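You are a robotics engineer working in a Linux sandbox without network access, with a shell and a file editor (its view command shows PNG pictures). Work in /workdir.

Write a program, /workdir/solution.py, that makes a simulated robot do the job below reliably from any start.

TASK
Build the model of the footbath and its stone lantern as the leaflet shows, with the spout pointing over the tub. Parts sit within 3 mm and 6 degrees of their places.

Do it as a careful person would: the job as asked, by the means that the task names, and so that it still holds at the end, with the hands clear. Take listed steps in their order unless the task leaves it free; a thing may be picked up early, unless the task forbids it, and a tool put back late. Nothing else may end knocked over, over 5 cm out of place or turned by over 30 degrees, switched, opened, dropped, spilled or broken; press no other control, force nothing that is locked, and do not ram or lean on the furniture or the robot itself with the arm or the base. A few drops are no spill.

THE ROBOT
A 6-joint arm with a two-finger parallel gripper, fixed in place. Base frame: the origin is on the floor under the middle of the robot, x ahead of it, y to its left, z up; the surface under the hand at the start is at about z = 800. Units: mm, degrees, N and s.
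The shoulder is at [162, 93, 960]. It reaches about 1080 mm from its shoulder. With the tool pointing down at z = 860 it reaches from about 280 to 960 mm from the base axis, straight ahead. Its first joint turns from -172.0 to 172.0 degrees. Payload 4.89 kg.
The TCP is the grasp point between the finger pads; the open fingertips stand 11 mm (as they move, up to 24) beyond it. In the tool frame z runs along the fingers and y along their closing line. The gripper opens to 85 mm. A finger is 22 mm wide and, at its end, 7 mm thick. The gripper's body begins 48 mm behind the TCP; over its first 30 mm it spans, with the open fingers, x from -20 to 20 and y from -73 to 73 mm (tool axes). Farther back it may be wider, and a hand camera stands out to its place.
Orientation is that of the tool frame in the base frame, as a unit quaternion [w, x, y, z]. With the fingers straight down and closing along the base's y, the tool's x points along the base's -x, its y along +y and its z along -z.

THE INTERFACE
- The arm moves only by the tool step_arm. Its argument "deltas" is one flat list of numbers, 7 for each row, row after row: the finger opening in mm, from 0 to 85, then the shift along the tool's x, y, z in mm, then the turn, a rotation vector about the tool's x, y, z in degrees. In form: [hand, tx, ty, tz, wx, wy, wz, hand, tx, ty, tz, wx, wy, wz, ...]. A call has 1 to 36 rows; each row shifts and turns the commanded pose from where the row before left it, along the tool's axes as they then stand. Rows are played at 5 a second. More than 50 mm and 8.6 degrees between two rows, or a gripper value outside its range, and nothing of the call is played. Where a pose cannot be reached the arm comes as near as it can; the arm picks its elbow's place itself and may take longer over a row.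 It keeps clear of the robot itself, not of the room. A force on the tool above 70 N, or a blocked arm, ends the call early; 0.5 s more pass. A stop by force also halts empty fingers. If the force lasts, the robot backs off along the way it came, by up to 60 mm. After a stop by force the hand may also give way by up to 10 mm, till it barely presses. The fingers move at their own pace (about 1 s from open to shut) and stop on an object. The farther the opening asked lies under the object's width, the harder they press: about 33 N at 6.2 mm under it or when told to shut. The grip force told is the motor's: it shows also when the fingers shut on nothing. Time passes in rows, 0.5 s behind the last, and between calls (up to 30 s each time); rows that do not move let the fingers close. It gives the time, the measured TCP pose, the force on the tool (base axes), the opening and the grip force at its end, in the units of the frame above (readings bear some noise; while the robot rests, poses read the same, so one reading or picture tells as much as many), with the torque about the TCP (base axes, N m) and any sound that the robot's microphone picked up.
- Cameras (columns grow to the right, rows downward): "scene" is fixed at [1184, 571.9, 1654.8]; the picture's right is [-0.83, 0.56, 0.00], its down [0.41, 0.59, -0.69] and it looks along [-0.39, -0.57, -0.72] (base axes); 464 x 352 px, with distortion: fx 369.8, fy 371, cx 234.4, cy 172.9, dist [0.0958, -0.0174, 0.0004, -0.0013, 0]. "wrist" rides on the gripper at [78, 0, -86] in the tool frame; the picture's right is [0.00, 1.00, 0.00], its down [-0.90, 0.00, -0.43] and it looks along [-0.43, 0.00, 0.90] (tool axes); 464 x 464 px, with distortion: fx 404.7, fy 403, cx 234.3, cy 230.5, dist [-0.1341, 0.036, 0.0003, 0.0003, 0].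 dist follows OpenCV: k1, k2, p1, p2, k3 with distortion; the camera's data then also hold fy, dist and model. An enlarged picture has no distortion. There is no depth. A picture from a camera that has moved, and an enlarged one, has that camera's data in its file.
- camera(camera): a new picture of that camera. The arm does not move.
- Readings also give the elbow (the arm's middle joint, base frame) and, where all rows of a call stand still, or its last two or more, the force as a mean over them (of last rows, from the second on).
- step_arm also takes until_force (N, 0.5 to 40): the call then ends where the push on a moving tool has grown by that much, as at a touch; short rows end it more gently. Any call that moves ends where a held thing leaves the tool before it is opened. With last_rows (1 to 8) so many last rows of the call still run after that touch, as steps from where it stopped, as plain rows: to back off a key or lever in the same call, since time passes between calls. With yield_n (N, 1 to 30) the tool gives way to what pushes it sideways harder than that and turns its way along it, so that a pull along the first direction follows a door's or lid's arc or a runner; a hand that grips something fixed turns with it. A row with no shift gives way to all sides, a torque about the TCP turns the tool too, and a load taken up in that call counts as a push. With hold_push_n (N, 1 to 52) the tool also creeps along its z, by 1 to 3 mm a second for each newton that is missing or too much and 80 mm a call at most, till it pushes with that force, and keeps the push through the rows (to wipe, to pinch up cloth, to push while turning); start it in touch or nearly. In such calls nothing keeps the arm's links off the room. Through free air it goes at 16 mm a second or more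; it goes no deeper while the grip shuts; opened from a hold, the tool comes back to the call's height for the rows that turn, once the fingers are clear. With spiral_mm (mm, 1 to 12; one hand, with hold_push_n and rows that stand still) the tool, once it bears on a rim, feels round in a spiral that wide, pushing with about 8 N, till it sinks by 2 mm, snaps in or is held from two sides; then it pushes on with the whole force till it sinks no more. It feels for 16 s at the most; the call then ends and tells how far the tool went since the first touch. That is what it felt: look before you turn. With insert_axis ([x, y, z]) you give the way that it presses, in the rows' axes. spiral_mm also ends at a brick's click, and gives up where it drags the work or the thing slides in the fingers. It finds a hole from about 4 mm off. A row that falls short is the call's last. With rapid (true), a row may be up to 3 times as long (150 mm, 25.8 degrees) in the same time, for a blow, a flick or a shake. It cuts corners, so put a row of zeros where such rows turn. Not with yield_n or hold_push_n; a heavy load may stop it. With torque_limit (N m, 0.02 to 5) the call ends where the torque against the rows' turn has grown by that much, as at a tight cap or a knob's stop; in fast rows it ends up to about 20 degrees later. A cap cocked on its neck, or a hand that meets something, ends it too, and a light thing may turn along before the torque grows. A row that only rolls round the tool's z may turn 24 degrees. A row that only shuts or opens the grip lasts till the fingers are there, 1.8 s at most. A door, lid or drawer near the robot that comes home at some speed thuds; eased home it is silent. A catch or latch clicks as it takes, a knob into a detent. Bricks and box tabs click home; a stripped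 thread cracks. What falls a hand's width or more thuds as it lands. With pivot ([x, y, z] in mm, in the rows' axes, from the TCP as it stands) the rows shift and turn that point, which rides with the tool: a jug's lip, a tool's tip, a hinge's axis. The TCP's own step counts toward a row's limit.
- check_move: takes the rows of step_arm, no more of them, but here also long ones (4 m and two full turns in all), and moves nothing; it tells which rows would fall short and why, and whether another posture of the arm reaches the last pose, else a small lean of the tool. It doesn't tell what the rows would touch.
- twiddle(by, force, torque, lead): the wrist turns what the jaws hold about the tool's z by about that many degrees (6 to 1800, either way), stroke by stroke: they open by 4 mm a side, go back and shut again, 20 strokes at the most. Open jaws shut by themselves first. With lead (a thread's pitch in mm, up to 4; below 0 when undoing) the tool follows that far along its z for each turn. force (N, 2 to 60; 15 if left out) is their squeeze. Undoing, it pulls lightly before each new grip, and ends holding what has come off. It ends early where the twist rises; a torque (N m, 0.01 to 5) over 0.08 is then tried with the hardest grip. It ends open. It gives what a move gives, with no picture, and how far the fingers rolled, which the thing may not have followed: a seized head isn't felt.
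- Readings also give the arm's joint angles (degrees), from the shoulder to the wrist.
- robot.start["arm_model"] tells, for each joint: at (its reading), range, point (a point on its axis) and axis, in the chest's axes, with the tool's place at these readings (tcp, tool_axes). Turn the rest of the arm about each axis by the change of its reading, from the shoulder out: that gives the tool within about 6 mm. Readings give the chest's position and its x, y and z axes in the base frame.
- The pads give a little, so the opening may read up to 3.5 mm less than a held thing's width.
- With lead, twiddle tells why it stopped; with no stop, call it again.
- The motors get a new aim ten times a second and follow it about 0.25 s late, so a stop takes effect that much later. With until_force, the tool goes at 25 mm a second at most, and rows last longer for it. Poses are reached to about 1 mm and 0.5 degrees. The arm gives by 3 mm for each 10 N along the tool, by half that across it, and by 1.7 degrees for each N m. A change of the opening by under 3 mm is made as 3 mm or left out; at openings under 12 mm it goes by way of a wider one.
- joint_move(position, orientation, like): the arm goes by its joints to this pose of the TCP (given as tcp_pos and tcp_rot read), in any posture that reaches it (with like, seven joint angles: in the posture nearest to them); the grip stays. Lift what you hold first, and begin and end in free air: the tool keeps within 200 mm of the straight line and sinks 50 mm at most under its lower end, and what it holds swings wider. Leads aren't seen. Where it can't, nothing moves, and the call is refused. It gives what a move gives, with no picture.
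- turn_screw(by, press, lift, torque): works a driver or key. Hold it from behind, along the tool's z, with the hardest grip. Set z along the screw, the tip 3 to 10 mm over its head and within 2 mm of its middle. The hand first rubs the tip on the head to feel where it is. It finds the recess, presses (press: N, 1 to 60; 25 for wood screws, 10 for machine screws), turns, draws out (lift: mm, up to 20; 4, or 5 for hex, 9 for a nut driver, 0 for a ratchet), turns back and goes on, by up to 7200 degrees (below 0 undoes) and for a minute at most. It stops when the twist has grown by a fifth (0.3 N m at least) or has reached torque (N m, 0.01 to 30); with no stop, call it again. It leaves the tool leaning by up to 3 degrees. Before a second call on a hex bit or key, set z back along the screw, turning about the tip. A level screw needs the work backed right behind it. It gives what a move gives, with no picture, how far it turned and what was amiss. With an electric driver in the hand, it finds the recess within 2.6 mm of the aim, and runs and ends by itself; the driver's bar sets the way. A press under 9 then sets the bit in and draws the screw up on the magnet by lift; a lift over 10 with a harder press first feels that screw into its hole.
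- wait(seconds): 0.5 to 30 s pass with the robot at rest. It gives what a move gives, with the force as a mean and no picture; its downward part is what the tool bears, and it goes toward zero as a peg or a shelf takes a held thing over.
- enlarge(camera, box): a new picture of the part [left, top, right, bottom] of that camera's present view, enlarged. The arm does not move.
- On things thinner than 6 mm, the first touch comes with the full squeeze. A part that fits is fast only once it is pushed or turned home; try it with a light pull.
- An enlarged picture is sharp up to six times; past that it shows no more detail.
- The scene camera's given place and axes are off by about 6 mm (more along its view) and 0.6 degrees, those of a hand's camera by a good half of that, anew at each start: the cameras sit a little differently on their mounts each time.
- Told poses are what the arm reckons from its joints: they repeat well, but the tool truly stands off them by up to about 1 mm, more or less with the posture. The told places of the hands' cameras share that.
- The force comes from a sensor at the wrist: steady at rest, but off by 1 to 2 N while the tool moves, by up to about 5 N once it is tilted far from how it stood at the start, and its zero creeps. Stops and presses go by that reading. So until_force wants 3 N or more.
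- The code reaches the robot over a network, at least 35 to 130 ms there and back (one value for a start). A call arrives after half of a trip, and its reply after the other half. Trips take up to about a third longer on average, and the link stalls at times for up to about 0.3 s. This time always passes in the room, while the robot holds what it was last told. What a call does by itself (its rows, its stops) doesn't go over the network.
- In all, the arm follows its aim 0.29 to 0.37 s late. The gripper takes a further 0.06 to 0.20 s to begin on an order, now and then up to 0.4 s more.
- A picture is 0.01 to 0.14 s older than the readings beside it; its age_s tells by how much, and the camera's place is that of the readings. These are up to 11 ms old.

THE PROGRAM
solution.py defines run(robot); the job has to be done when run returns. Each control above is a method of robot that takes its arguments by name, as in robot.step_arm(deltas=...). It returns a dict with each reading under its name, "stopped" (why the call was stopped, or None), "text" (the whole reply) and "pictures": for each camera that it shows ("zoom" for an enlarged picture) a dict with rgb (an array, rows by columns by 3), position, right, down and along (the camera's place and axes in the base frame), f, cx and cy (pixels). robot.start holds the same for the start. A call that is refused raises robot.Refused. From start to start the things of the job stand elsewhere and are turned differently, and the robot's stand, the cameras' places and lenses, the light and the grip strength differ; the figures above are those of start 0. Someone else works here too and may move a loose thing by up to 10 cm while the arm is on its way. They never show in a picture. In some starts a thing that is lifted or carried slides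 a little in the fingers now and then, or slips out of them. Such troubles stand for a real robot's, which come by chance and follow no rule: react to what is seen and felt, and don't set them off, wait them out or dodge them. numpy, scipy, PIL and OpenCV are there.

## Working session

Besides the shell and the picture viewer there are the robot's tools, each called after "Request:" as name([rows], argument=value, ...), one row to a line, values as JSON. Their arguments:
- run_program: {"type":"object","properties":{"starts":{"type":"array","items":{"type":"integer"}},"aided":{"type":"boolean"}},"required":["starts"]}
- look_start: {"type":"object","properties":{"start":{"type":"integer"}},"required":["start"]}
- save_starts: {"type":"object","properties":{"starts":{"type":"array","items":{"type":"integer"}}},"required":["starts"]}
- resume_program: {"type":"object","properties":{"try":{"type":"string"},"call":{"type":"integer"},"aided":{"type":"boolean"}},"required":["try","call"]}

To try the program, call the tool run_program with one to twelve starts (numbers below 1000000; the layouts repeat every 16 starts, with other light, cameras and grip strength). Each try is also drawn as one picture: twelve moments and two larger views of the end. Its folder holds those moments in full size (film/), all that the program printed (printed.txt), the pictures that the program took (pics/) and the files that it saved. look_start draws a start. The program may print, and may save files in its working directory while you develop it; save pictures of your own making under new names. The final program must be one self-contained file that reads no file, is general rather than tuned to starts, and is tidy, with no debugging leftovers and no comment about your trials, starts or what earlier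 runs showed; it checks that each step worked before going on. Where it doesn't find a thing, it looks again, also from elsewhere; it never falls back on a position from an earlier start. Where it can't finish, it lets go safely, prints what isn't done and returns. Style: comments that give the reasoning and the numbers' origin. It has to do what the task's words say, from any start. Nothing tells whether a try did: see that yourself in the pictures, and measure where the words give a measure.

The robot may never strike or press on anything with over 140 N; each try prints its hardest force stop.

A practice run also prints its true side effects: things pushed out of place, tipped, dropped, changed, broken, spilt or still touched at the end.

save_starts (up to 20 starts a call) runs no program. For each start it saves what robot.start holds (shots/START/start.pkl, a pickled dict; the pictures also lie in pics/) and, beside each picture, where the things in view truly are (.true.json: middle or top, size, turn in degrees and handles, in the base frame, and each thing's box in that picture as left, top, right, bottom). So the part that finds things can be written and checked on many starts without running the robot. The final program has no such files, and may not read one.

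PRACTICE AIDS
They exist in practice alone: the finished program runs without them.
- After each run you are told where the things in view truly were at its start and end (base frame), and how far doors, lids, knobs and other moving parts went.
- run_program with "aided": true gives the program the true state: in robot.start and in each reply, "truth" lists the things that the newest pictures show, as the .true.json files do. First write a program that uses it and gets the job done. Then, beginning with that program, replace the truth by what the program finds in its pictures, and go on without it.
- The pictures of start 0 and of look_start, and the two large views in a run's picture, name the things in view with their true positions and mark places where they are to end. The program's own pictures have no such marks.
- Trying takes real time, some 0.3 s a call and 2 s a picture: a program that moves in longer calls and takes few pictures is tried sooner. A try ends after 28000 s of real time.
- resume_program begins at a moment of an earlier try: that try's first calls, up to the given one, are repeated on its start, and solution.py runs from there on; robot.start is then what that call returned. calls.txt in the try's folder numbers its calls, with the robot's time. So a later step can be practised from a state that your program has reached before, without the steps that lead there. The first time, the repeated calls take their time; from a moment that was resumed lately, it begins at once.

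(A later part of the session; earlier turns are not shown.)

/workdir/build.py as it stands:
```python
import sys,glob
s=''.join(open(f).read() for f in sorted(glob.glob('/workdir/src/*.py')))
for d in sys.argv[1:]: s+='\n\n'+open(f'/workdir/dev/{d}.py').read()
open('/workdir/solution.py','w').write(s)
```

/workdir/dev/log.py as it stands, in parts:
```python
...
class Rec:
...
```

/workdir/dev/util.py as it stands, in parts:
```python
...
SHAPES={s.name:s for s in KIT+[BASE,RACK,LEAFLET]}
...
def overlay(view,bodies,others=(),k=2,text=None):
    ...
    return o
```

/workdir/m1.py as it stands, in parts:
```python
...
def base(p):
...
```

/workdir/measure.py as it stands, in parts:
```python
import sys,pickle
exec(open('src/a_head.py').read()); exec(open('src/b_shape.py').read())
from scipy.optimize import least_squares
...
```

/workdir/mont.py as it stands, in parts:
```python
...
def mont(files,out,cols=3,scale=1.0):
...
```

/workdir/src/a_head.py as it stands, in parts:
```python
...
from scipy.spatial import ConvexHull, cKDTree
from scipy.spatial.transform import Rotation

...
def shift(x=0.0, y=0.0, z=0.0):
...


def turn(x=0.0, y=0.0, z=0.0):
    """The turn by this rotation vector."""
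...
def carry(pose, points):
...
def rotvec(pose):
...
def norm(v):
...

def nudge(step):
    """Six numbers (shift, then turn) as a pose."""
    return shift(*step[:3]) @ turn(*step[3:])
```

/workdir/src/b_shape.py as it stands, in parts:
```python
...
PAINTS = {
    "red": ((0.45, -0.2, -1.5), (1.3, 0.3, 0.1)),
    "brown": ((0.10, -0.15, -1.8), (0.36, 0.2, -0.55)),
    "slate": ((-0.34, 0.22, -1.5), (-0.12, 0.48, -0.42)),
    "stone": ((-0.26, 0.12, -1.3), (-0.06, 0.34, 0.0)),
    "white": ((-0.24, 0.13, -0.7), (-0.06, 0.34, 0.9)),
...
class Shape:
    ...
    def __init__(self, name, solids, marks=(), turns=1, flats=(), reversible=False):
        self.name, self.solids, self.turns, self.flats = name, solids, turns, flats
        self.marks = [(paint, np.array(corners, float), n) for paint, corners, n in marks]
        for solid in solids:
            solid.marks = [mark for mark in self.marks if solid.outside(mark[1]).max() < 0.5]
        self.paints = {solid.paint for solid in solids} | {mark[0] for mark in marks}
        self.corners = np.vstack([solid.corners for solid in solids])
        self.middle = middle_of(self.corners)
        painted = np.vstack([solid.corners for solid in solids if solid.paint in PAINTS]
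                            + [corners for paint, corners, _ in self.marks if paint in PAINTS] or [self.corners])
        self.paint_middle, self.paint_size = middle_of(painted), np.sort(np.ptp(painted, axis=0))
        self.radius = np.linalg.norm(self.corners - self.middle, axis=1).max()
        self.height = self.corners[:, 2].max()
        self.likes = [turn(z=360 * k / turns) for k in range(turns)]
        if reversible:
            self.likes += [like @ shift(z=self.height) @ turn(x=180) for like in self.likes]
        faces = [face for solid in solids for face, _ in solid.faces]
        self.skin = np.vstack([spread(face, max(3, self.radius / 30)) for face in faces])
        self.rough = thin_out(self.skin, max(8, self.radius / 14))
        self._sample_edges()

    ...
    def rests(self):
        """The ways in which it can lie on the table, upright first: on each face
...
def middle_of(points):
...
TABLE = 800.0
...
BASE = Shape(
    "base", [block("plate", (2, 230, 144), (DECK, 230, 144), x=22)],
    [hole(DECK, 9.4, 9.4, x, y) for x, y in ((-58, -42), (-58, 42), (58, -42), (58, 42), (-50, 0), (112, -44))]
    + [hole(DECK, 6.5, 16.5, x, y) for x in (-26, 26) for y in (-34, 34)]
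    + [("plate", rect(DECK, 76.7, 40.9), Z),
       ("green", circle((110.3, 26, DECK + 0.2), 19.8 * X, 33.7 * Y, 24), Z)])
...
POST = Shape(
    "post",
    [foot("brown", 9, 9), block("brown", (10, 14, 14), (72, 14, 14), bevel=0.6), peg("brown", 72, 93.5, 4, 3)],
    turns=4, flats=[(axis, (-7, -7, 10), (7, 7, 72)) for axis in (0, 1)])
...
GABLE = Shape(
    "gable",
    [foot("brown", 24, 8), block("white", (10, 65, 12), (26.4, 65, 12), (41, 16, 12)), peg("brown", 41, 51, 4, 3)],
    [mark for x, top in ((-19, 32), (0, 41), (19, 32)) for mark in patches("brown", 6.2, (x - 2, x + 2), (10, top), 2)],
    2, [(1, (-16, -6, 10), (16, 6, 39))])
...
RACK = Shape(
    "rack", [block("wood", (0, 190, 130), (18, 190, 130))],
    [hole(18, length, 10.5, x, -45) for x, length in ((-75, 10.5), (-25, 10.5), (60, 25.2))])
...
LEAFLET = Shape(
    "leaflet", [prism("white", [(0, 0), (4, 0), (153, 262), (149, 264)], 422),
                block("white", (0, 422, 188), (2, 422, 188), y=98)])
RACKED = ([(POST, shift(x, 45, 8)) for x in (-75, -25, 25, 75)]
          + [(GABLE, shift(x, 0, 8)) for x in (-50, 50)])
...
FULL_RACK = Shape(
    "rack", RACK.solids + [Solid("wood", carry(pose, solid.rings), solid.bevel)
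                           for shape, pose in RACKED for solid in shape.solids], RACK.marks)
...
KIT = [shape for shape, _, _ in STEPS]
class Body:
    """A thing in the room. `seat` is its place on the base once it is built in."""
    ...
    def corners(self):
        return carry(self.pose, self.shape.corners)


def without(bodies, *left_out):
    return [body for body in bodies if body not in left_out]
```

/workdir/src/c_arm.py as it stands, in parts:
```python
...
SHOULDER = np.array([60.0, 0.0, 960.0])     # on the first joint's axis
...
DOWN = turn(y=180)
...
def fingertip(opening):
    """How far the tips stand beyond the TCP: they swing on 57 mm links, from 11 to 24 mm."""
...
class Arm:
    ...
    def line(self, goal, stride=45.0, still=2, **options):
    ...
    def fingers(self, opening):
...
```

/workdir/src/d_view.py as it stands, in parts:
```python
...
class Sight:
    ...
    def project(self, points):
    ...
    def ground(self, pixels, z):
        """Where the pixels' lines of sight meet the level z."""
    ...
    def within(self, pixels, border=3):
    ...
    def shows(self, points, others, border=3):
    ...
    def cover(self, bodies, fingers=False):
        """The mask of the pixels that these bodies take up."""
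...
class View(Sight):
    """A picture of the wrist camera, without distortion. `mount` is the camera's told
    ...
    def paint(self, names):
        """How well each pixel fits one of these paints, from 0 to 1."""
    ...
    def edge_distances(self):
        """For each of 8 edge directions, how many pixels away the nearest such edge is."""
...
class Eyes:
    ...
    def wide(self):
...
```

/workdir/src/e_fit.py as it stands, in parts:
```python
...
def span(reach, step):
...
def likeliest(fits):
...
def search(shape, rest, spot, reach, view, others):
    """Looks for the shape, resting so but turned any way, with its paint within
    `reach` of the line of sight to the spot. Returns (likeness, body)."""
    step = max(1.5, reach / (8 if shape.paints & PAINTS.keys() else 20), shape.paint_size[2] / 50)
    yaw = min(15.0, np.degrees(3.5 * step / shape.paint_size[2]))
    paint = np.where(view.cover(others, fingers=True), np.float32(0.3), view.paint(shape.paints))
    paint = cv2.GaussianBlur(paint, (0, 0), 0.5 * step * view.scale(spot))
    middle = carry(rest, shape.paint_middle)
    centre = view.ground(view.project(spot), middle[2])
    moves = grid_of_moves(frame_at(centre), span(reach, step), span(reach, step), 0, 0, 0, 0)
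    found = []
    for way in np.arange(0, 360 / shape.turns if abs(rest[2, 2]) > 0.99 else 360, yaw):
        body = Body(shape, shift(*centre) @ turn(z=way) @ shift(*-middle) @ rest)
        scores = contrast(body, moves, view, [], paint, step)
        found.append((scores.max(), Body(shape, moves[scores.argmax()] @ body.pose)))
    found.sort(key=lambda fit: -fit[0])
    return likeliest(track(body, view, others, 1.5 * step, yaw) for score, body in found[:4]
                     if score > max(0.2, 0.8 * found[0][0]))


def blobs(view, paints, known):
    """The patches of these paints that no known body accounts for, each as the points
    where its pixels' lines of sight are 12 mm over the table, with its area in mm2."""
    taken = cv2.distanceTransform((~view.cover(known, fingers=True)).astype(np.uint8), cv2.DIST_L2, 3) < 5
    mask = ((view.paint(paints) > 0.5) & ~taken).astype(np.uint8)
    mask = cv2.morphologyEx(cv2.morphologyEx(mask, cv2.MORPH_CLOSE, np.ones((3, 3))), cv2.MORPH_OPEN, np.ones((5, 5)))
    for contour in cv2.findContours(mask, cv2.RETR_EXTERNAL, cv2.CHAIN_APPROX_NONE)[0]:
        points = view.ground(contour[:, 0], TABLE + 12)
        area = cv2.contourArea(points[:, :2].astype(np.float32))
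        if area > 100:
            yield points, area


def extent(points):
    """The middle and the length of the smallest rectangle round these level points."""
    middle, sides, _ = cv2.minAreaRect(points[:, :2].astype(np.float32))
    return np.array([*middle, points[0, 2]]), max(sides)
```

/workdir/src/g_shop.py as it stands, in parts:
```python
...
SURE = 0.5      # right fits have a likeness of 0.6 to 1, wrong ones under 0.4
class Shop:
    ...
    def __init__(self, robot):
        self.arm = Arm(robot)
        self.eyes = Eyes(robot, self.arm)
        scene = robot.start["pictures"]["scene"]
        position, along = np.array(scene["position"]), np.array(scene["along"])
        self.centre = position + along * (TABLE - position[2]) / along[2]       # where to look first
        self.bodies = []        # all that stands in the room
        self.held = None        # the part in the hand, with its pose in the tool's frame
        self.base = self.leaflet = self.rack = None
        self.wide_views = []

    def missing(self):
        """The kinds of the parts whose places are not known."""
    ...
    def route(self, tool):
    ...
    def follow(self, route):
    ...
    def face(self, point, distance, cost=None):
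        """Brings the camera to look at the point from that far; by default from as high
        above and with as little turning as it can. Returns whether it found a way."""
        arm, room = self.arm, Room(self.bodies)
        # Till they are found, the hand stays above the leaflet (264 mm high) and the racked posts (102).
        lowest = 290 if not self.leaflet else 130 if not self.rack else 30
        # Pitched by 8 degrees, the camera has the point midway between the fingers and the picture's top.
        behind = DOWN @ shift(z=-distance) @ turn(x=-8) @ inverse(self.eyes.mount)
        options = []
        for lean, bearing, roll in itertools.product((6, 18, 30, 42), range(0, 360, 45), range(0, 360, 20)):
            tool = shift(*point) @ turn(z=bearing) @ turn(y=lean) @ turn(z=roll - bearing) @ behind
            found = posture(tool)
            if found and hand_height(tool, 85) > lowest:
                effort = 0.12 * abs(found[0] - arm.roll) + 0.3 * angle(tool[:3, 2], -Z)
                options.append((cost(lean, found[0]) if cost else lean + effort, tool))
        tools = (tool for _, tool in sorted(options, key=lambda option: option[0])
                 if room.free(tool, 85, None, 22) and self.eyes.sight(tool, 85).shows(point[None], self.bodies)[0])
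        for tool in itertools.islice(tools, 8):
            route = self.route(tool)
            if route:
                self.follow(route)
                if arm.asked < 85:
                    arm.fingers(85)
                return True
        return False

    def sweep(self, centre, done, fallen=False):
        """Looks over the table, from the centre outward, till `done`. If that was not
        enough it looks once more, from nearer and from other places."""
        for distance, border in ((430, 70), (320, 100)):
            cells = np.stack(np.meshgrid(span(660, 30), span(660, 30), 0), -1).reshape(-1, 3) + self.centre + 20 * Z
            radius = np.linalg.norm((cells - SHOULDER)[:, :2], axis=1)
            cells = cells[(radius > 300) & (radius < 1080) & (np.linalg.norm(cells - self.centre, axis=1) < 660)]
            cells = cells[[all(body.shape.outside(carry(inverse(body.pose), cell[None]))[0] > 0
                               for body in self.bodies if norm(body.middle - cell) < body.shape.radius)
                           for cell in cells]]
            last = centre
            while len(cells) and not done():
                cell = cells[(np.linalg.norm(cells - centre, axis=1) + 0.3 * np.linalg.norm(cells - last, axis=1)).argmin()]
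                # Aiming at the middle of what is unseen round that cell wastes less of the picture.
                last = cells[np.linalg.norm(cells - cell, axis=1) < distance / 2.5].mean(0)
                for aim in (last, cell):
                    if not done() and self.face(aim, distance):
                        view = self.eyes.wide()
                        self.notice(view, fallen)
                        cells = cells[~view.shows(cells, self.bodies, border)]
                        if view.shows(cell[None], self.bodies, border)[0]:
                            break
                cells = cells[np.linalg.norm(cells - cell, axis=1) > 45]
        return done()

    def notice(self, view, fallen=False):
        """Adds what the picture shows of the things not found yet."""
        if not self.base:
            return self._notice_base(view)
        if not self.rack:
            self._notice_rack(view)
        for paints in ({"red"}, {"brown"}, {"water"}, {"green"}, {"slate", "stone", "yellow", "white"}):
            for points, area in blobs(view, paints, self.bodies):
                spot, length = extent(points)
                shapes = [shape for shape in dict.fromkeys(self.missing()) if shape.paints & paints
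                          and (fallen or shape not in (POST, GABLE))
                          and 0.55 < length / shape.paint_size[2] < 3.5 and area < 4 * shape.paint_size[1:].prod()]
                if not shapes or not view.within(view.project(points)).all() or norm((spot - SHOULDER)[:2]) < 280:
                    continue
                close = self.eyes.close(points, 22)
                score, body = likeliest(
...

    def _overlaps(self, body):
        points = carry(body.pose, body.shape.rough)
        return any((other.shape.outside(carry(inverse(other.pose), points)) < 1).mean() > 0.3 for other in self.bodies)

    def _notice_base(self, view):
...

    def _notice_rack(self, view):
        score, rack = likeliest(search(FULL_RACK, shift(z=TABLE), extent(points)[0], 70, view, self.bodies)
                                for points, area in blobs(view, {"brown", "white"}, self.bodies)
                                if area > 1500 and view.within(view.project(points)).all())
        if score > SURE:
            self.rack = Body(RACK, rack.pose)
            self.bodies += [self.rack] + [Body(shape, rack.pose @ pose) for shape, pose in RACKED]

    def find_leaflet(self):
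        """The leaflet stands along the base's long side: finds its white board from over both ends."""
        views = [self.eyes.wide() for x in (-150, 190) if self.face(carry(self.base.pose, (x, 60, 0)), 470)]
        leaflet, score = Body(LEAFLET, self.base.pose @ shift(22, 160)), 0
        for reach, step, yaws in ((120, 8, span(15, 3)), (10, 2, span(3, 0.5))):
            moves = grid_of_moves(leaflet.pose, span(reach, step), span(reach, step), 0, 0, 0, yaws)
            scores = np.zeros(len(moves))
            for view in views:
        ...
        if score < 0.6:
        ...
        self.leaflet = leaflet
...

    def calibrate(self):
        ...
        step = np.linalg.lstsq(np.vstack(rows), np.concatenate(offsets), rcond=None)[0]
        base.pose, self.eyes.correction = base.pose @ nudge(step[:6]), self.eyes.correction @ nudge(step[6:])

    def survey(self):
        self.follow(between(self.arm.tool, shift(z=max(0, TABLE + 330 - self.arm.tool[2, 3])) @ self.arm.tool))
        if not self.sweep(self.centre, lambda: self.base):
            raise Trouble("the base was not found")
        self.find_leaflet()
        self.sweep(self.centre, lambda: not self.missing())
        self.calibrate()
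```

```bash
cd /workdir && cut -c1-150 runs/008_start3/log.txt | head -90; grep -c face runs/008_start3/log.txt; tail -12 runs/008_start3/log.txt | cut -c1-170
```

```text
[   2 c2 t4] face [ 642. -203.  820.] 430 True roll -15.6 1.1s missing 20
[   3 c3 t4]   search v1 base [ 599. -101.] 8 -> 0.99 base [ 625.6  -212.81  800.83] yaw 90.3 up [-0. -0.  1.] 0.3s
[   4 c4 t7] face [ 566. -363.  801.] 470 True roll -14.4 1.2s missing 20
[   6 c6 t10] face [565. -23. 801.] 470 True roll -8.0 1.3s missing 20
[   6 c7 t10] leaflet [ 48. 134.  -0.  -0.   0.  -0.]
[   8 c8 t12] face [ 626. -191.  820.] 430 True roll -5.0 1.2s missing 20
[   9 c10 t12]   search v5 bench [ 759. -245.] 7 -> 0.98 bench [ 756.34 -243.7   800.52] yaw 119.6 up [-0.  0.  1.] 0.1s
[   9 c10 t12]   search v5 short beam [ 759. -245.] 27 -> 0.16  0.1s
[   9 c11 t12]   search v6 bench [ 809. -153.] 28 -> 0.37 bench [ 804.43 -134.16  800.17] yaw 88.7 up [-0. -0.  1.] 0.1s
[   9 c11 t12]   search v6 short beam [ 809. -153.] 6 -> 1.00 short beam [ 810.89 -153.52  800.93] yaw 88.7 up [ 0. -0.  1.] 0.1s
[  10 c12 t12]   search v7 bench [ 603. -380.] 7 -> 0.99 bench [ 603.86 -377.2   799.84] yaw 44.5 up [-0.  0.  1.] 0.1s
[  10 c12 t12]   search v7 short beam [ 603. -380.] 27 -> 0.17  0.1s
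[  11 c13 t12]   search v8 steam vent [ 766. -453.] 16 -> 0.00  0.1s
[  11 c14 t12]   search v9 spout [ 699. -403.] 14 -> 0.93 spout [ 694.27 -400.86  799.78] yaw -178.9 up [-0. -0.  1.] 0.2s
[  12 c14 t12] face [ 478. -101.  820.] 430 False roll -5.0 1.1s missing 16
[  14 c15 t17] face [ 536. -131.  820.] 430 True roll -4.3 1.4s missing 16
[  15 c17 t17]   search v11 steam vent [ 931. -128.] 13 -> 0.00  0.1s
[  15 c17 t17]   search v11 stone pillar [ 931. -128.] 13 -> 0.00  0.0s
[  15 c17 t17]   search v11 light box [ 931. -128.] 9 -> 0.00  0.0s
[  15 c17 t17]   search v11 stone hat [ 931. -128.] 8 -> 0.00  0.0s
[  18 c18 t21] face [ 418. -137.  820.] 430 True roll -6.9 2.5s missing 16
[  21 c19 t21]   search v12 rack [601.  68.] 70 -> 0.27  2.6s
[  23 c20 t21]   search v13 short beam [773.  24.] 9 -> 1.00 short beam [783.01  29.94 798.87] yaw 77.5 up [-0.  0.  1.] 0.1s
[  25 c21 t28] face [ 844. -208.  820.] 430 True roll 58.3 2.1s missing 15
[  26 c23 t28]   search v15 steam vent [ 709. -514.] 23 -> 0.15  0.2s
[  26 c23 t28]   search v15 stone pillar [ 709. -514.] 23 -> 0.20  0.1s
[  26 c23 t28]   search v15 light box [ 709. -514.] 33 -> 0.16  0.0s
[  26 c23 t28]   search v15 stone hat [ 709. -514.] 28 -> 0.13  0.1s
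[  27 c23 t28] face [ 746. -221.  820.] 430 False roll 58.3 0.9s missing 15
[  29 c24 t32] face [782.  20. 820.] 430 True roll 57.2 1.7s missing 15
[  31 c26 t35] face [569. 121. 820.] 430 True roll 59.8 1.2s missing 15
[  34 c27 t35]   search v17 rack [711. 249.] 70 -> 0.21  2.7s
[  36 c27 t35]   search v17 rack [566. 253.] 70 -> 0.19  2.4s
[  39 c28 t35]   search v18 long beam [711. 249.] 6 -> 1.00 long beam [713.89 249.09 800.12] yaw 88.1 up [ 0. -0.  1.] 0.1s
[  39 c28 t35]   search v18 steam vent [711. 249.] 63 -> 0.20  0.2s
[  40 c29 t35]   search v19 long beam [566. 253.] 6 -> 0.98 long beam [565.98 253.55 800.02] yaw 10.2 up [-0. -0.  1.] 0.1s
[  40 c29 t35]   search v19 steam vent [566. 253.] 63 -> 0.22  0.1s
[  41 c30 t35]   search v20 steam vent [ 869. -105.] 16 -> 0.00  0.1s
[  41 c30 t35]   search v20 stone pillar [ 869. -105.] 16 -> 0.00  0.0s
[  41 c30 t35]   search v20 light box [ 869. -105.] 7 -> 0.00  0.0s
[  41 c30 t35]   search v20 stone hat [ 869. -105.] 11 -> 0.00  0.0s
[  41 c31 t35]   search v21 light box [ 711. -123.] 9 -> 0.00  0.0s
[  41 c31 t35]   search v21 stone hat [ 711. -123.] 14 -> 0.00  0.0s
[  42 c32 t35]   search v22 steam vent [ 538. -100.] 6 -> 0.00  0.1s
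[  42 c32 t35]   search v22 stone pillar [ 538. -100.] 6 -> 0.00  0.1s
[  42 c32 t35]   search v22 light box [ 538. -100.] 16 -> 0.00  0.0s
[  42 c32 t35]   search v22 stone hat [ 538. -100.] 11 -> 0.00  0.0s
[  42 c33 t35]   search v23 roof [608.  84.] 17 -> 0.78 roof [608.68  91.13 799.31] yaw 89.1 up [ 0. -0.  1.] 0.2s
[  44 c34 t44] face [596.  49. 820.] 430 True roll 60.6 1.1s missing 12
[  45 c36 t46] face [422.  67. 820.] 430 True roll 62.3 1.2s missing 12
[  48 c37 t46]   search v25 rack [233. -36.] 70 -> 0.14  2.5s
[  50 c38 t46]   search v26 steam vent [643. -13.] 12 -> 0.00  0.1s
[  50 c38 t46]   search v26 stone pillar [643. -13.] 12 -> 0.00  0.1s
[  50 c38 t46]   search v26 light box [643. -13.] 9 -> 0.00  0.0s
[  50 c38 t46]   search v26 stone hat [643. -13.] 7 -> 0.00  0.0s
[  53 c39 t55] face [476.  19. 820.] 430 True roll 53.3 3.4s missing 12
[  56 c40 t55]   search v27 rack [1364. -492.] 70 -> 0.20  2.3s
[  58 c41 t55]   search v28 steam vent [1135. -559.] 6 -> 0.00  0.1s
[  58 c42 t55]   search v29 light box [842.  29.] 10 -> 0.00  0.0s
[  58 c42 t55]   search v29 stone hat [842.  29.] 14 -> 0.00  0.0s
[  59 c43 t55]   search v30 steam vent [ 558. -338.] 13 -> 0.00  0.1s
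[  59 c43 t55]   search v30 stone pillar [ 558. -338.] 12 -> 0.00  0.0s
[  59 c43 t55]   search v30 light box [ 558. -338.] 9 -> 0.00  0.0s
[  59 c43 t55]   search v30 stone hat [ 558. -338.] 8 -> 0.00  0.0s
[  61 c44 t63] face [ 517. -444.  820.] 430 True roll 50.2 2.6s missing 12
[  62 c46 t63]   search v32 tub [ 562. -470.] 7 -> 1.00 tub [ 561.66 -469.5   801.06] yaw 102.0 up [-0.  0.  1.] 0.1s
[  63 c47 t63]   search v33 steam vent [ 581. -686.] 8 -> 0.45 steam vent [ 585.49 -682.4   799.97] yaw 140.5 up [-0.  0.  1.] 0.1s
[  63 c47 t63]   search v33 stone pillar [ 581. -686.] 8 -> 0.06  0.1s
[  63 c47 t63]   search v33 light box [ 581. -686.] 14 -> 0.14  0.1s
[  63 c47 t63]   search v33 stone hat [ 581. -686.] 9 -> 0.95 stone hat [ 581.06 -688.54  800.66] yaw 51.0 up [-0.  0.  1.] 0.1s
[  64 c48 t63]   search v34 steam vent [ 527. -546.] 15 -> 0.18  0.2s
[  64 c48 t63]   search v34 stone pillar [ 527. -546.] 15 -> 0.34 stone pillar [ 532.85 -539.86  800.2 ] yaw 23.1 up [-0.  0.  1.] 0.1s
[  64 c48 t63]   search v34 light box [ 527. -546.] 6 -> 0.97 light box [ 526.94 -543.73  800.49] yaw 22.7 up [0. 0. 1.] 0.0s
[  65 c49 t63]   search v35 steam vent [ 724. -501.] 18 -> 0.19  0.2s
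[  65 c49 t63]   search v35 stone pillar [ 724. -501.] 19 -> 0.14  0.1s
[  66 c50 t67] face [ 376. -386.  820.] 430 True roll 58.1 1.1s missing 9
[  68 c52 t70] face [ 476. -371.  820.] 430 True roll 56.4 2.2s missing 9
[  69 c54 t70]   search v38 steam vent [ 252. -308.] 15 -> 0.00  0.1s
[  70 c55 t70]   search v39 steam vent [ 737. -581.] 7 -> 0.00  0.1s
[  70 c55 t70]   search v39 stone pillar [ 737. -581.] 7 -> 0.27  0.1s
[  70 c56 t70]   search v40 steam vent [ 742. -519.] 7 -> 0.08  0.1s
[  71 c56 t70]   search v40 stone pillar [ 742. -519.] 8 -> 0.14  0.1s
[  72 c57 t75] face [ 717. -581.  820.] 430 True roll 94.1 1.7s missing 9
[  75 c58 t75]   search v41 rack [ 688. -548.] 70 -> 0.60 rack [ 712.87 -547.35  800.26] yaw 88.7 up [-0. -0.  1.] 2.4s
[  77 c59 t75]   search v42 steam vent [ 644. -740.] 12 -> 0.97 steam vent [ 646.67 -729.97  800.81] yaw 60.8 up [-0.  0.  1.] 0.1s
[  77 c59 t75]   search v42 stone pillar [ 644. -740.] 12 -> 0.18  0.1s
[  78 c60 t80] face [ 686. -641.  820.] 430 True roll 110.8 1.0s missing 2
[  79 c61 t80] face [ 716. -581.  820.] 430 False roll 110.8 0.6s missing 2
[  81 c62 t85] face [647. 189. 820.] 430 True roll 110.3 2.3s missing 2
[  82 c64 t85]   search v45 long beam [818. 197.] 7 -> 0.98 long beam [820.48 196.32 800.2 ] yaw 89.3 up [-0. -0.  1.] 0.1s
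183
[ 546 c128 t221] face [814. 185. 820.] 320 True roll 68.9 2.0s missing 1
[ 548 c130 t224] face [1016.  -22.  820.] 320 True roll 115.7 1.4s missing 1
[ 549 c132 t226] face [1043. -251.  820.] 320 True roll 124.5 1.1s missing 1
[ 551 c134 t230] face [ 832. -547.  820.] 320 True roll 122.8 1.3s missing 1
[ 553 c136 t230]   search v86 stone pillar [ 821. -701.] 11 -> 0.90 stone pillar [ 819.66 -692.41  800.27] yaw 51.7 up [0. 0. 1.] 0.2s
[ 554 c137 t233] face [ 626. -191.  821.] 330 True roll 137.1 1.4s missing 0
[ 556 c139 t236] face [ 626. -191.  821.] 170 True roll 136.0 1.3s missing 0
[ 559 c141 t240] face [ 626. -191.  821.] 170 True roll 45.9 2.1s missing 0
[ 562 c143 t245] face [ 626. -191.  821.] 330 True roll -45.0 2.2s missing 0
[ 564 c145 t249] face [ 626. -191.  821.] 170 True roll -45.2 1.5s missing 0
[ 566 c147 t252] face [ 626. -191.  821.] 170 True roll -137.4 1.7s missing 0
[ 567 c148 t252] calib [-0.77  1.87  1.84  0.23  0.16 -0.36] base [ 626.4  -213.31  799.87] yaw 90.6 up [-0. -0.  1.]
```

```bash
cd /workdir && export OMP_NUM_THREADS=1 OPENBLAS_NUM_THREADS=1 && cat >> dev/util.py <<'E'
np.set_printoptions(precision=2,suppress=True,linewidth=200)
def mk(t):
    b=Body(SHAPES[t[0]],t[1]); b.seat=t[2] if len(t)>2 else None; return b
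def rundir(r): return sorted(glob.glob(f'/workdir/runs/{r}*'))[-1] if not glob.glob(f'/workdir/runs/{r}') else f'/workdir/runs/{r}'
def load(r,n):
    p,mount,corr,op,tint,bodies,held,tr=pickle.load(open(f'{rundir(r)}/v/{n}.pkl','rb'))
    p['rgb']=cv2.imdecode(p['rgb'],1); v=View(p,mount,corr,op,tint); v.n=n; v.truth=tr; v.opening=op
    v.bodies=[mk(t) for t in bodies]; v.held=held and Body(SHAPES[held[0]],v.tool@held[1]); return v
def p6(p): return np.r_[p[:3,3],rotvec(p)]
def paintmap(v): 
    m=(np.dstack([v.paint(['brown','red']),v.paint(['white','green','yellow']),v.paint(['slate','stone','water'])])*255).astype(np.uint8)
    c=v.cover(v.bodies,True); m[c]=m[c]//3+60; return m
E
cat > show.py <<'E'
# show.py run cols scale n[p|r] ...   (p: paint map, r: raw)
exec(open('/workdir/dev/util.py').read())
ims=[]
for a in sys.argv[4:]:
    run=sys.argv[1]
    if ':' in a: run,a=a.split(':')
    v=load(run,int(a.rstrip('pr')))
    ims.append(paintmap(v) if a[-1]=='p' else overlay(v,[] if a[-1]=='r' else v.bodies+[v.held]*bool(v.held),k=1,text=a))
mont(ims,'/workdir/view/a.png',int(sys.argv[2]),float(sys.argv[3]))
E
python3 show.py 008 4 .9 41 41p 43 43p 17 17p 89 90
```

```text
(no output)
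```

View /workdir/view/a.png

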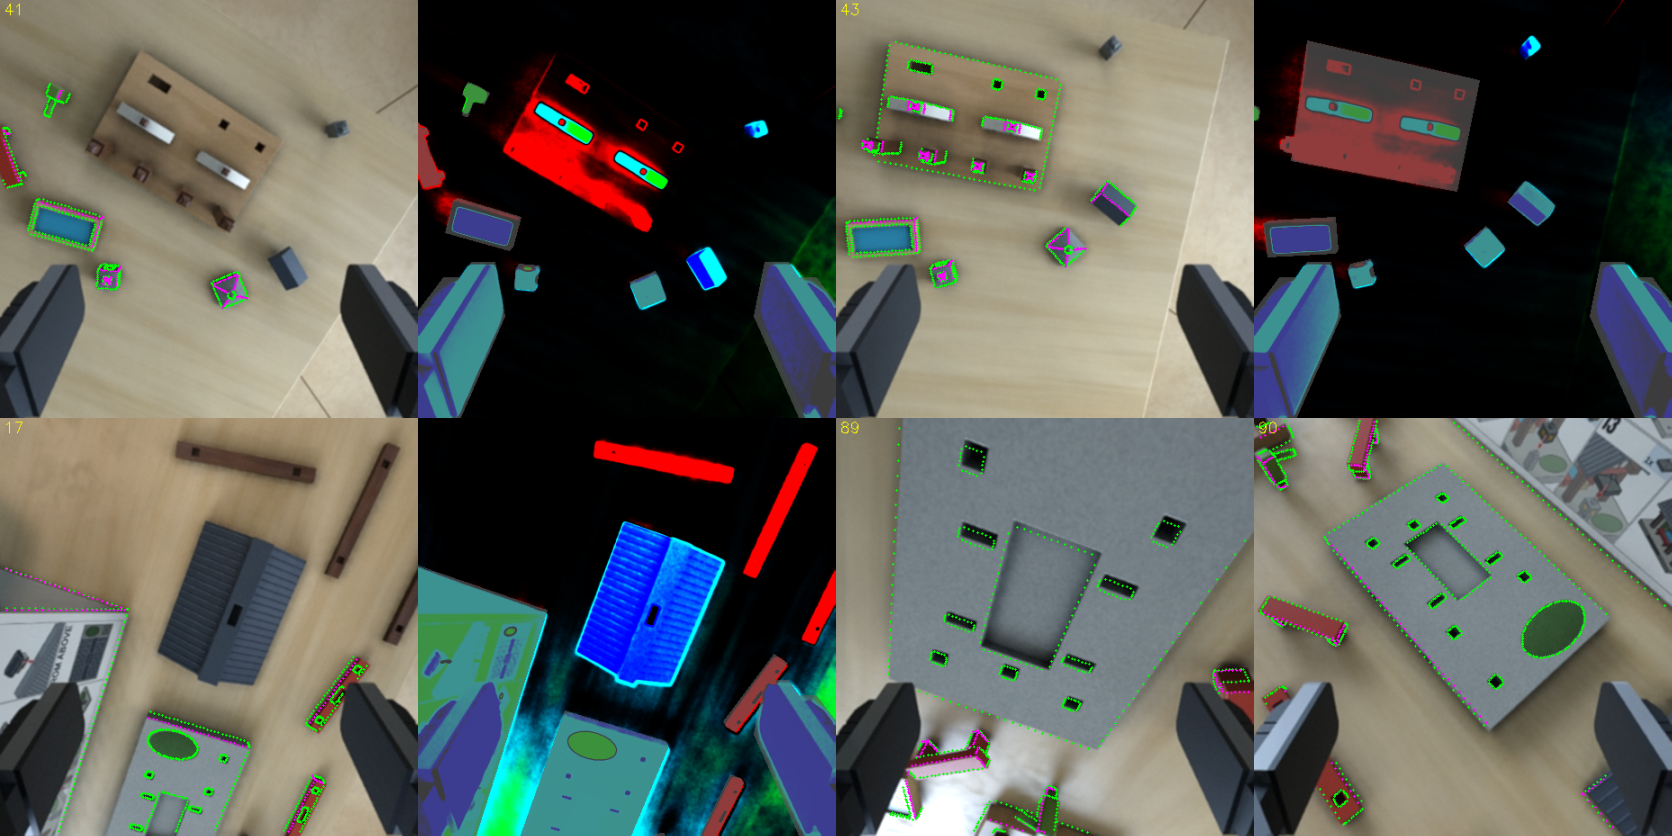

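```bash
cd /workdir && export OMP_NUM_THREADS=1 OPENBLAS_NUM_THREADS=1 && cat > ed.py <<'E'
def sub(path,old,new):
    s=open('/workdir/'+path).read(); assert s.count(old)==1,(path,s.count(old),old[:80]); open('/workdir/'+path,'w').write(s.replace(old,new))
def cut(path,a,b,new):
    s=open('/workdir/'+path).read(); assert s.count(a)==1,(path,s.count(a),a); i=s.index(a); j=s.index(b,i+1) if b else len(s); open('/workdir/'+path,'w').write(s[:i]+new+s[j:])
E
python3 - <<'E'
from ed import *
cut('src/g_shop.py','    def sweep(','    def _overlaps','''    def sweep(self, centre, done, fallen=False):
        """Looks over the table, from the centre outward, till `done`. If that was not
        enough it looks once more, from nearer and from other places."""
        for distance in (430, 320):
            cells = np.stack(np.meshgrid(span(640, 40), span(640, 40), 10), -1).reshape(-1, 3) + self.centre
            radius = lengths((cells - SHOULDER)[:, :2])
            cells = cells[(radius > 300) & (radius < 1080) & (lengths(cells - self.centre) < 660)]
            for body in filter(None, (self.base, self.leaflet)):
                cells = cells[~body.overhangs(cells)]
            aims, last = cells, centre
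            while len(aims) and len(cells) and not done():
                # A picture takes in about 0.4 of its distance round its aim.
                gain = (cdist(aims, cells) < 0.4 * distance) @ np.exp(-lengths(cells - centre) / 250)
                if gain.max() < 0.4:
                    break
                last = aims[(gain / (1 + lengths(aims - last) / 1500)).argmax()]
                aims = aims[lengths(aims - last) > 90]
                if self.face(last, distance):
                    view = self.eyes.wide()
                    self.notice(view, fallen)
                    steep = lengths((cells - view.eye)[:, :2]) < 0.75 * distance
                    cells = cells[~(steep & view.shows(cells, self.bodies, 60))]
        return done()

    def notice(self, view, fallen=False):
        """Adds what the picture shows of the things not found yet."""
        if not self.base:
            return self._notice_base(view)
        if not self.rack:
            self._notice_rack(view)
        for paints in ({"red"}, {"brown"}, {"water"}, {"green"}, {"slate", "stone", "yellow"}, {"white"}):
            for points, _ in blobs(view, paints, self.bodies):
                spot, size = extent(points)
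                if not view.within(view.project(points)).all() or not 280 < norm((spot - SHOULDER)[:2]) < 1150:
                    continue
                guesses = []
                for shape in dict.fromkeys(self.missing()):
                    if shape.paints & paints and (fallen or shape not in (POST, GABLE)):
                        for rest in shape.rests[:None if fallen else 1]:
                            corners = carry(rest, shape.painted)
                            plan = extent(corners)[1]
                            # Seen from aside, a thing looks longer by up to its height.
                            if (0.6 * plan < size).all() and (size < 1.3 * plan + np.ptp(corners[:, 2]) + 60).all():
                                guesses.append((shape, rest, spot, 6 + np.abs(size - plan).max() / 2))
                if guesses:
                    close = self.eyes.close(points, 22)
                    score, body = likeliest(search(*guess, close, self.bodies) for guess in guesses)
                    if score > SURE and not self._overlaps(body):
                        self.bodies.append(body)
                        self.sightings.append(([body], close))

''')
cut('src/g_shop.py','    def _notice_rack(','    def find_leaflet','''    def _notice_rack(self, view):
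        for points, _ in blobs(view, {"brown"}, self.bodies):
            spot, size = extent(points)
            gables = [patch for patch, _ in blobs(view, {"white"}, self.bodies) if norm(patch.mean(0) - spot) < 90]
            if gables and size[0] > 25 and view.within(view.project(spot), 60):
                score, rack = search(FULL_RACK, shift(z=TABLE), spot, 70, view, self.bodies)
                if score > SURE:
                    self.rack = Body(RACK, rack.pose)
                    found = [self.rack] + [Body(shape, rack.pose @ pose) for shape, pose in RACKED]
                    self.bodies += found
                    self.sightings.append((found, view))
                    return

''')
sub('src/g_shop.py','self.wide_views = []','self.sightings = []     # bodies, with the view in which they were found')
sub('src/g_shop.py','''self.eyes.correction @ nudge(step[6:])
''','''nudge(step[6:])
        for bodies, view in self.sightings:
            middle = bodies[0].middle
            pixel, view.pose = view.project(middle), view.told @ self.eyes.correction
            move = shift(*view.ground(pixel, middle[2] - bodies[0].pose[2, 3] + TABLE) - middle)
            for body in bodies:
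                body.pose = move @ body.pose
''')
cut('src/e_fit.py','def blobs','def extent','''def blobs(view, paints, known):
    """The sharp-edged patches of these paints that no known body accounts for. Each is
    given by its border, taken as 12 mm over the table, and its area in mm2."""
    taken = cv2.distanceTransform((~view.cover(known, fingers=True)).astype(np.uint8), cv2.DIST_L2, 3) < 5
    mask = ((view.paint(paints) > 0.5) & ~taken).astype(np.uint8)
    mask = cv2.morphologyEx(mask, cv2.MORPH_CLOSE, np.ones((3, 3)))
    mask = cv2.morphologyEx(mask, cv2.MORPH_OPEN, np.ones((5, 5)))
    for contour in cv2.findContours(mask, cv2.RETR_EXTERNAL, cv2.CHAIN_APPROX_NONE)[0]:
        u, v = contour[:, 0].T
        points = view.ground(contour[:, 0], TABLE + 12)
        area = cv2.contourArea(points[:, :2].astype(np.float32))
        if area > 100 and (view.edge_distances[:, v, u].min(0) < 3).mean() > 0.35:     # glare has no edges
            yield points, area


''')
cut('src/e_fit.py','def extent',None,'''def extent(points):
    """The middle and the (width, length) of the smallest rectangle round the points, seen from above."""
    middle, sides, _ = cv2.minAreaRect(points[:, :2].astype(np.float32))
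    return np.array([*middle, points[0, 2]]), np.sort(sides)
''')
sub('src/a_head.py','def nudge(','''def lengths(vectors):
    return np.linalg.norm(vectors, axis=-1)


def nudge(''')
sub('src/a_head.py','from scipy.spatial.transform','from scipy.spatial.distance import cdist\nfrom scipy.spatial.transform')
cut('src/b_shape.py','        painted = np.vstack','        self.radius','''        self.painted = np.vstack([solid.corners for solid in solids if solid.paint in PAINTS]
                                 + [corners for paint, corners, _ in self.marks if paint in PAINTS] or [self.corners])
        self.paint_middle, self.paint_length = middle_of(self.painted), np.ptp(self.painted, axis=0).max()
''')
s=open('src/e_fit.py').read().replace('shape.paint_size[2]','shape.paint_length'); open('src/e_fit.py','w').write(s)
sub('src/b_shape.py','''        return carry(self.pose, self.shape.corners)
''','''        return carry(self.pose, self.shape.corners)

    def overhangs(self, points, margin=0.0):
        """Which points lie within its outline as seen from above."""
        sides = ConvexHull(self.corners[:, :2]).equations
        return (points[:, :2] @ sides[:, :2].T + sides[:, 2]).max(1) < margin
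''')
sub('src/g_shop.py','for tool in itertools.islice(tools, 8):','for tool in itertools.islice(tools, 3):')
E
cat >> dev/log.py <<'E'
def restore(robot,path,cls=None):
    lens,mount,corr,tint,bodies,tool,calls=pickle.load(open('/workdir/runs/'+path,'rb'))
    SH={s.name:s for s in KIT+[BASE,RACK,LEAFLET]}; _S['calls']=calls
    st=dict(robot.wait(seconds=0.5)); st['pictures']={'wrist':lens,'scene':lens}; robot.start=st
    shop=(cls or Shop)(robot); e=shop.eyes; e.mount,e.correction,e.tint=mount,corr,tint; shop.arm.asked=min(85,shop.arm.opening)
    for n,p,seat in bodies:
        b=Body(SH[n],p); b.seat=seat; shop.bodies.append(b)
        if n in('base','rack','leaflet'): setattr(shop,n,b)
    shop.centre=shop.base.middle*(1,1,0)+TABLE*Z
    return shop
E
cat > dev/touch.py <<'E'
def run(robot):
    robot=Rec(robot); shop=restore(robot,'008_start3/state0.pkl'); arm=shop.arm
    def touch(x,y,z,op,tag):
        t=shop.base.pose@shift(x,y,z+fingertip(op))@turn(z=-90)@DOWN
        arm.asked=op; shop.follow(shop.route(shift(z=30)@t)); arm.fingers(op); arm.line(shift(z=5)@t); arm.rest(); f0=arm.force
        st=arm.line(shift(z=-6)@t,stride=1.5,still=0,until_force=4); arm.rest()
        df=arm.force-f0; print(tag,op,arm.opening,'tip z',round(arm.tool[2,3]-fingertip(arm.opening),2),'F',df); arm.line(shift(z=30)@t)
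    try:
        for op in (0,16,40,70,85): touch(20,-110 if 0 else -95,0,op,'table')
        touch(80,-20,16,0,'deck'); touch(0,0,10,0,'recess')
        print(robot.wait(seconds=.5)['text'])
    except Exception: print(traceback.format_exc())
E
python3 build.py log touch
```

```text
(no output)
```

Request:
resume_program(try="008_start3", call=148)

```text
start 3: the program ran to its end; ended at 323 s after 51 calls; force stops 0; side effects: none; picture: runs/009_start3/film.png
truly, at the start (base frame, mm): model tub middle [561.0, -469.0, 808.0], turned -78.0 degrees; model bench middle [756.0, -244.0, 813.0], turned -61.0 degrees; model bench middle [603.0, -376.0, 813.0], turned 45.0 degrees; model post middle [665.0, -621.0, 855.0], turned 89.0 degrees; model post middle [666.0, -571.0, 855.0], turned 89.0 degrees; model post middle [668.0, -521.0, 855.0], turned 89.0 degrees; model post middle [669.0, -471.0, 855.0], turned 89.0 degrees; bamboo spout middle [684.0, -399.0, 820.0], turned -179.0 degrees; short beam middle [783.0, 28.0, 805.0], turned 77.0 degrees; white gable middle [711.0, -597.0, 833.0], turned 89.0 degrees; short beam middle [811.0, -154.0, 805.0], turned -92.0 degrees; white gable middle [713.0, -497.0, 833.0], turned 89.0 degrees; long beam middle [713.0, 249.0, 805.0], turned 88.0 degrees; long beam middle [819.0, 196.0, 805.0], turned 89.0 degrees; long beam middle [566.0, 254.0, 805.0], turned -170.0 degrees; model roof middle [607.0, 92.0, 827.0], turned 89.0 degrees
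truly, at the end (base frame, mm): model tub middle [561.0, -469.0, 808.0], turned -78.0 degrees; model bench middle [760.0, -247.0, 813.0], turned -64.0 degrees; model bench middle [603.0, -376.0, 813.0], turned 45.0 degrees; model post middle [665.0, -621.0, 855.0], turned 89.0 degrees; model post middle [666.0, -571.0, 855.0], turned 89.0 degrees; model post middle [668.0, -521.0, 855.0], turned 89.0 degrees; model post middle [669.0, -471.0, 855.0], turned 89.0 degrees; bamboo spout middle [684.0, -399.0, 820.0], turned -179.0 degrees; short beam middle [783.0, 28.0, 805.0], turned 77.0 degrees; white gable middle [711.0, -597.0, 833.0], turned 89.0 degrees; short beam middle [811.0, -154.0, 805.0], turned -92.0 degrees; white gable middle [713.0, -497.0, 833.0], turned 89.0 degrees; long beam middle [713.0, 249.0, 805.0], turned 88.0 degrees; long beam middle [819.0, 196.0, 805.0], turned 89.0 degrees; long beam middle [566.0, 254.0, 805.0], turned -170.0 degrees; model roof middle [607.0, 92.0, 827.0], turned 89.0 degrees
table 0 0.0 tip z 800.5 F [-0.9  -0.25 -0.42]
table 16 16.0 tip z 801.0 F [0.19 0.16 1.08]
table 40 40.0 tip z 800.35 F [-0.7   0.06  0.45]
table 70 70.0 tip z 800.26 F [-0.13  0.67 -0.07]
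table 85 84.8 tip z 800.69 F [-0.64  0.44  0.98]
deck 0 0.0 tip z 818.4 F [-0.07  0.03  1.16]
recess 0 0.0 tip z 812.6 F [-0.13 -0.6  -0.14]
time_s: 323.3
tcp_pos: [626.7, -213.8, 863.7]
tcp_rot: [-0.003, -0.005, 1.0, -0.002]
ft_force: [-0.5, -0.8, 0.6]
mean force: [-0.46, -0.41, 0.22]
moment: [0.11, -0.05, -0.01]
opening: 0.0
grip_force: 28.3
joint angles: [-33.3, 25.1, 0.0, 102.4, 127.4, 90.4, -33.9]
elbow: [215.0, -93.1, 1345.0]
chest position: [-0.2, 0.1, 960.0]
chest axes: [[1.0, 0.0, 0.0], [0.0, 1.0, 0.0], [0.0, 0.0, 1.0]]
```

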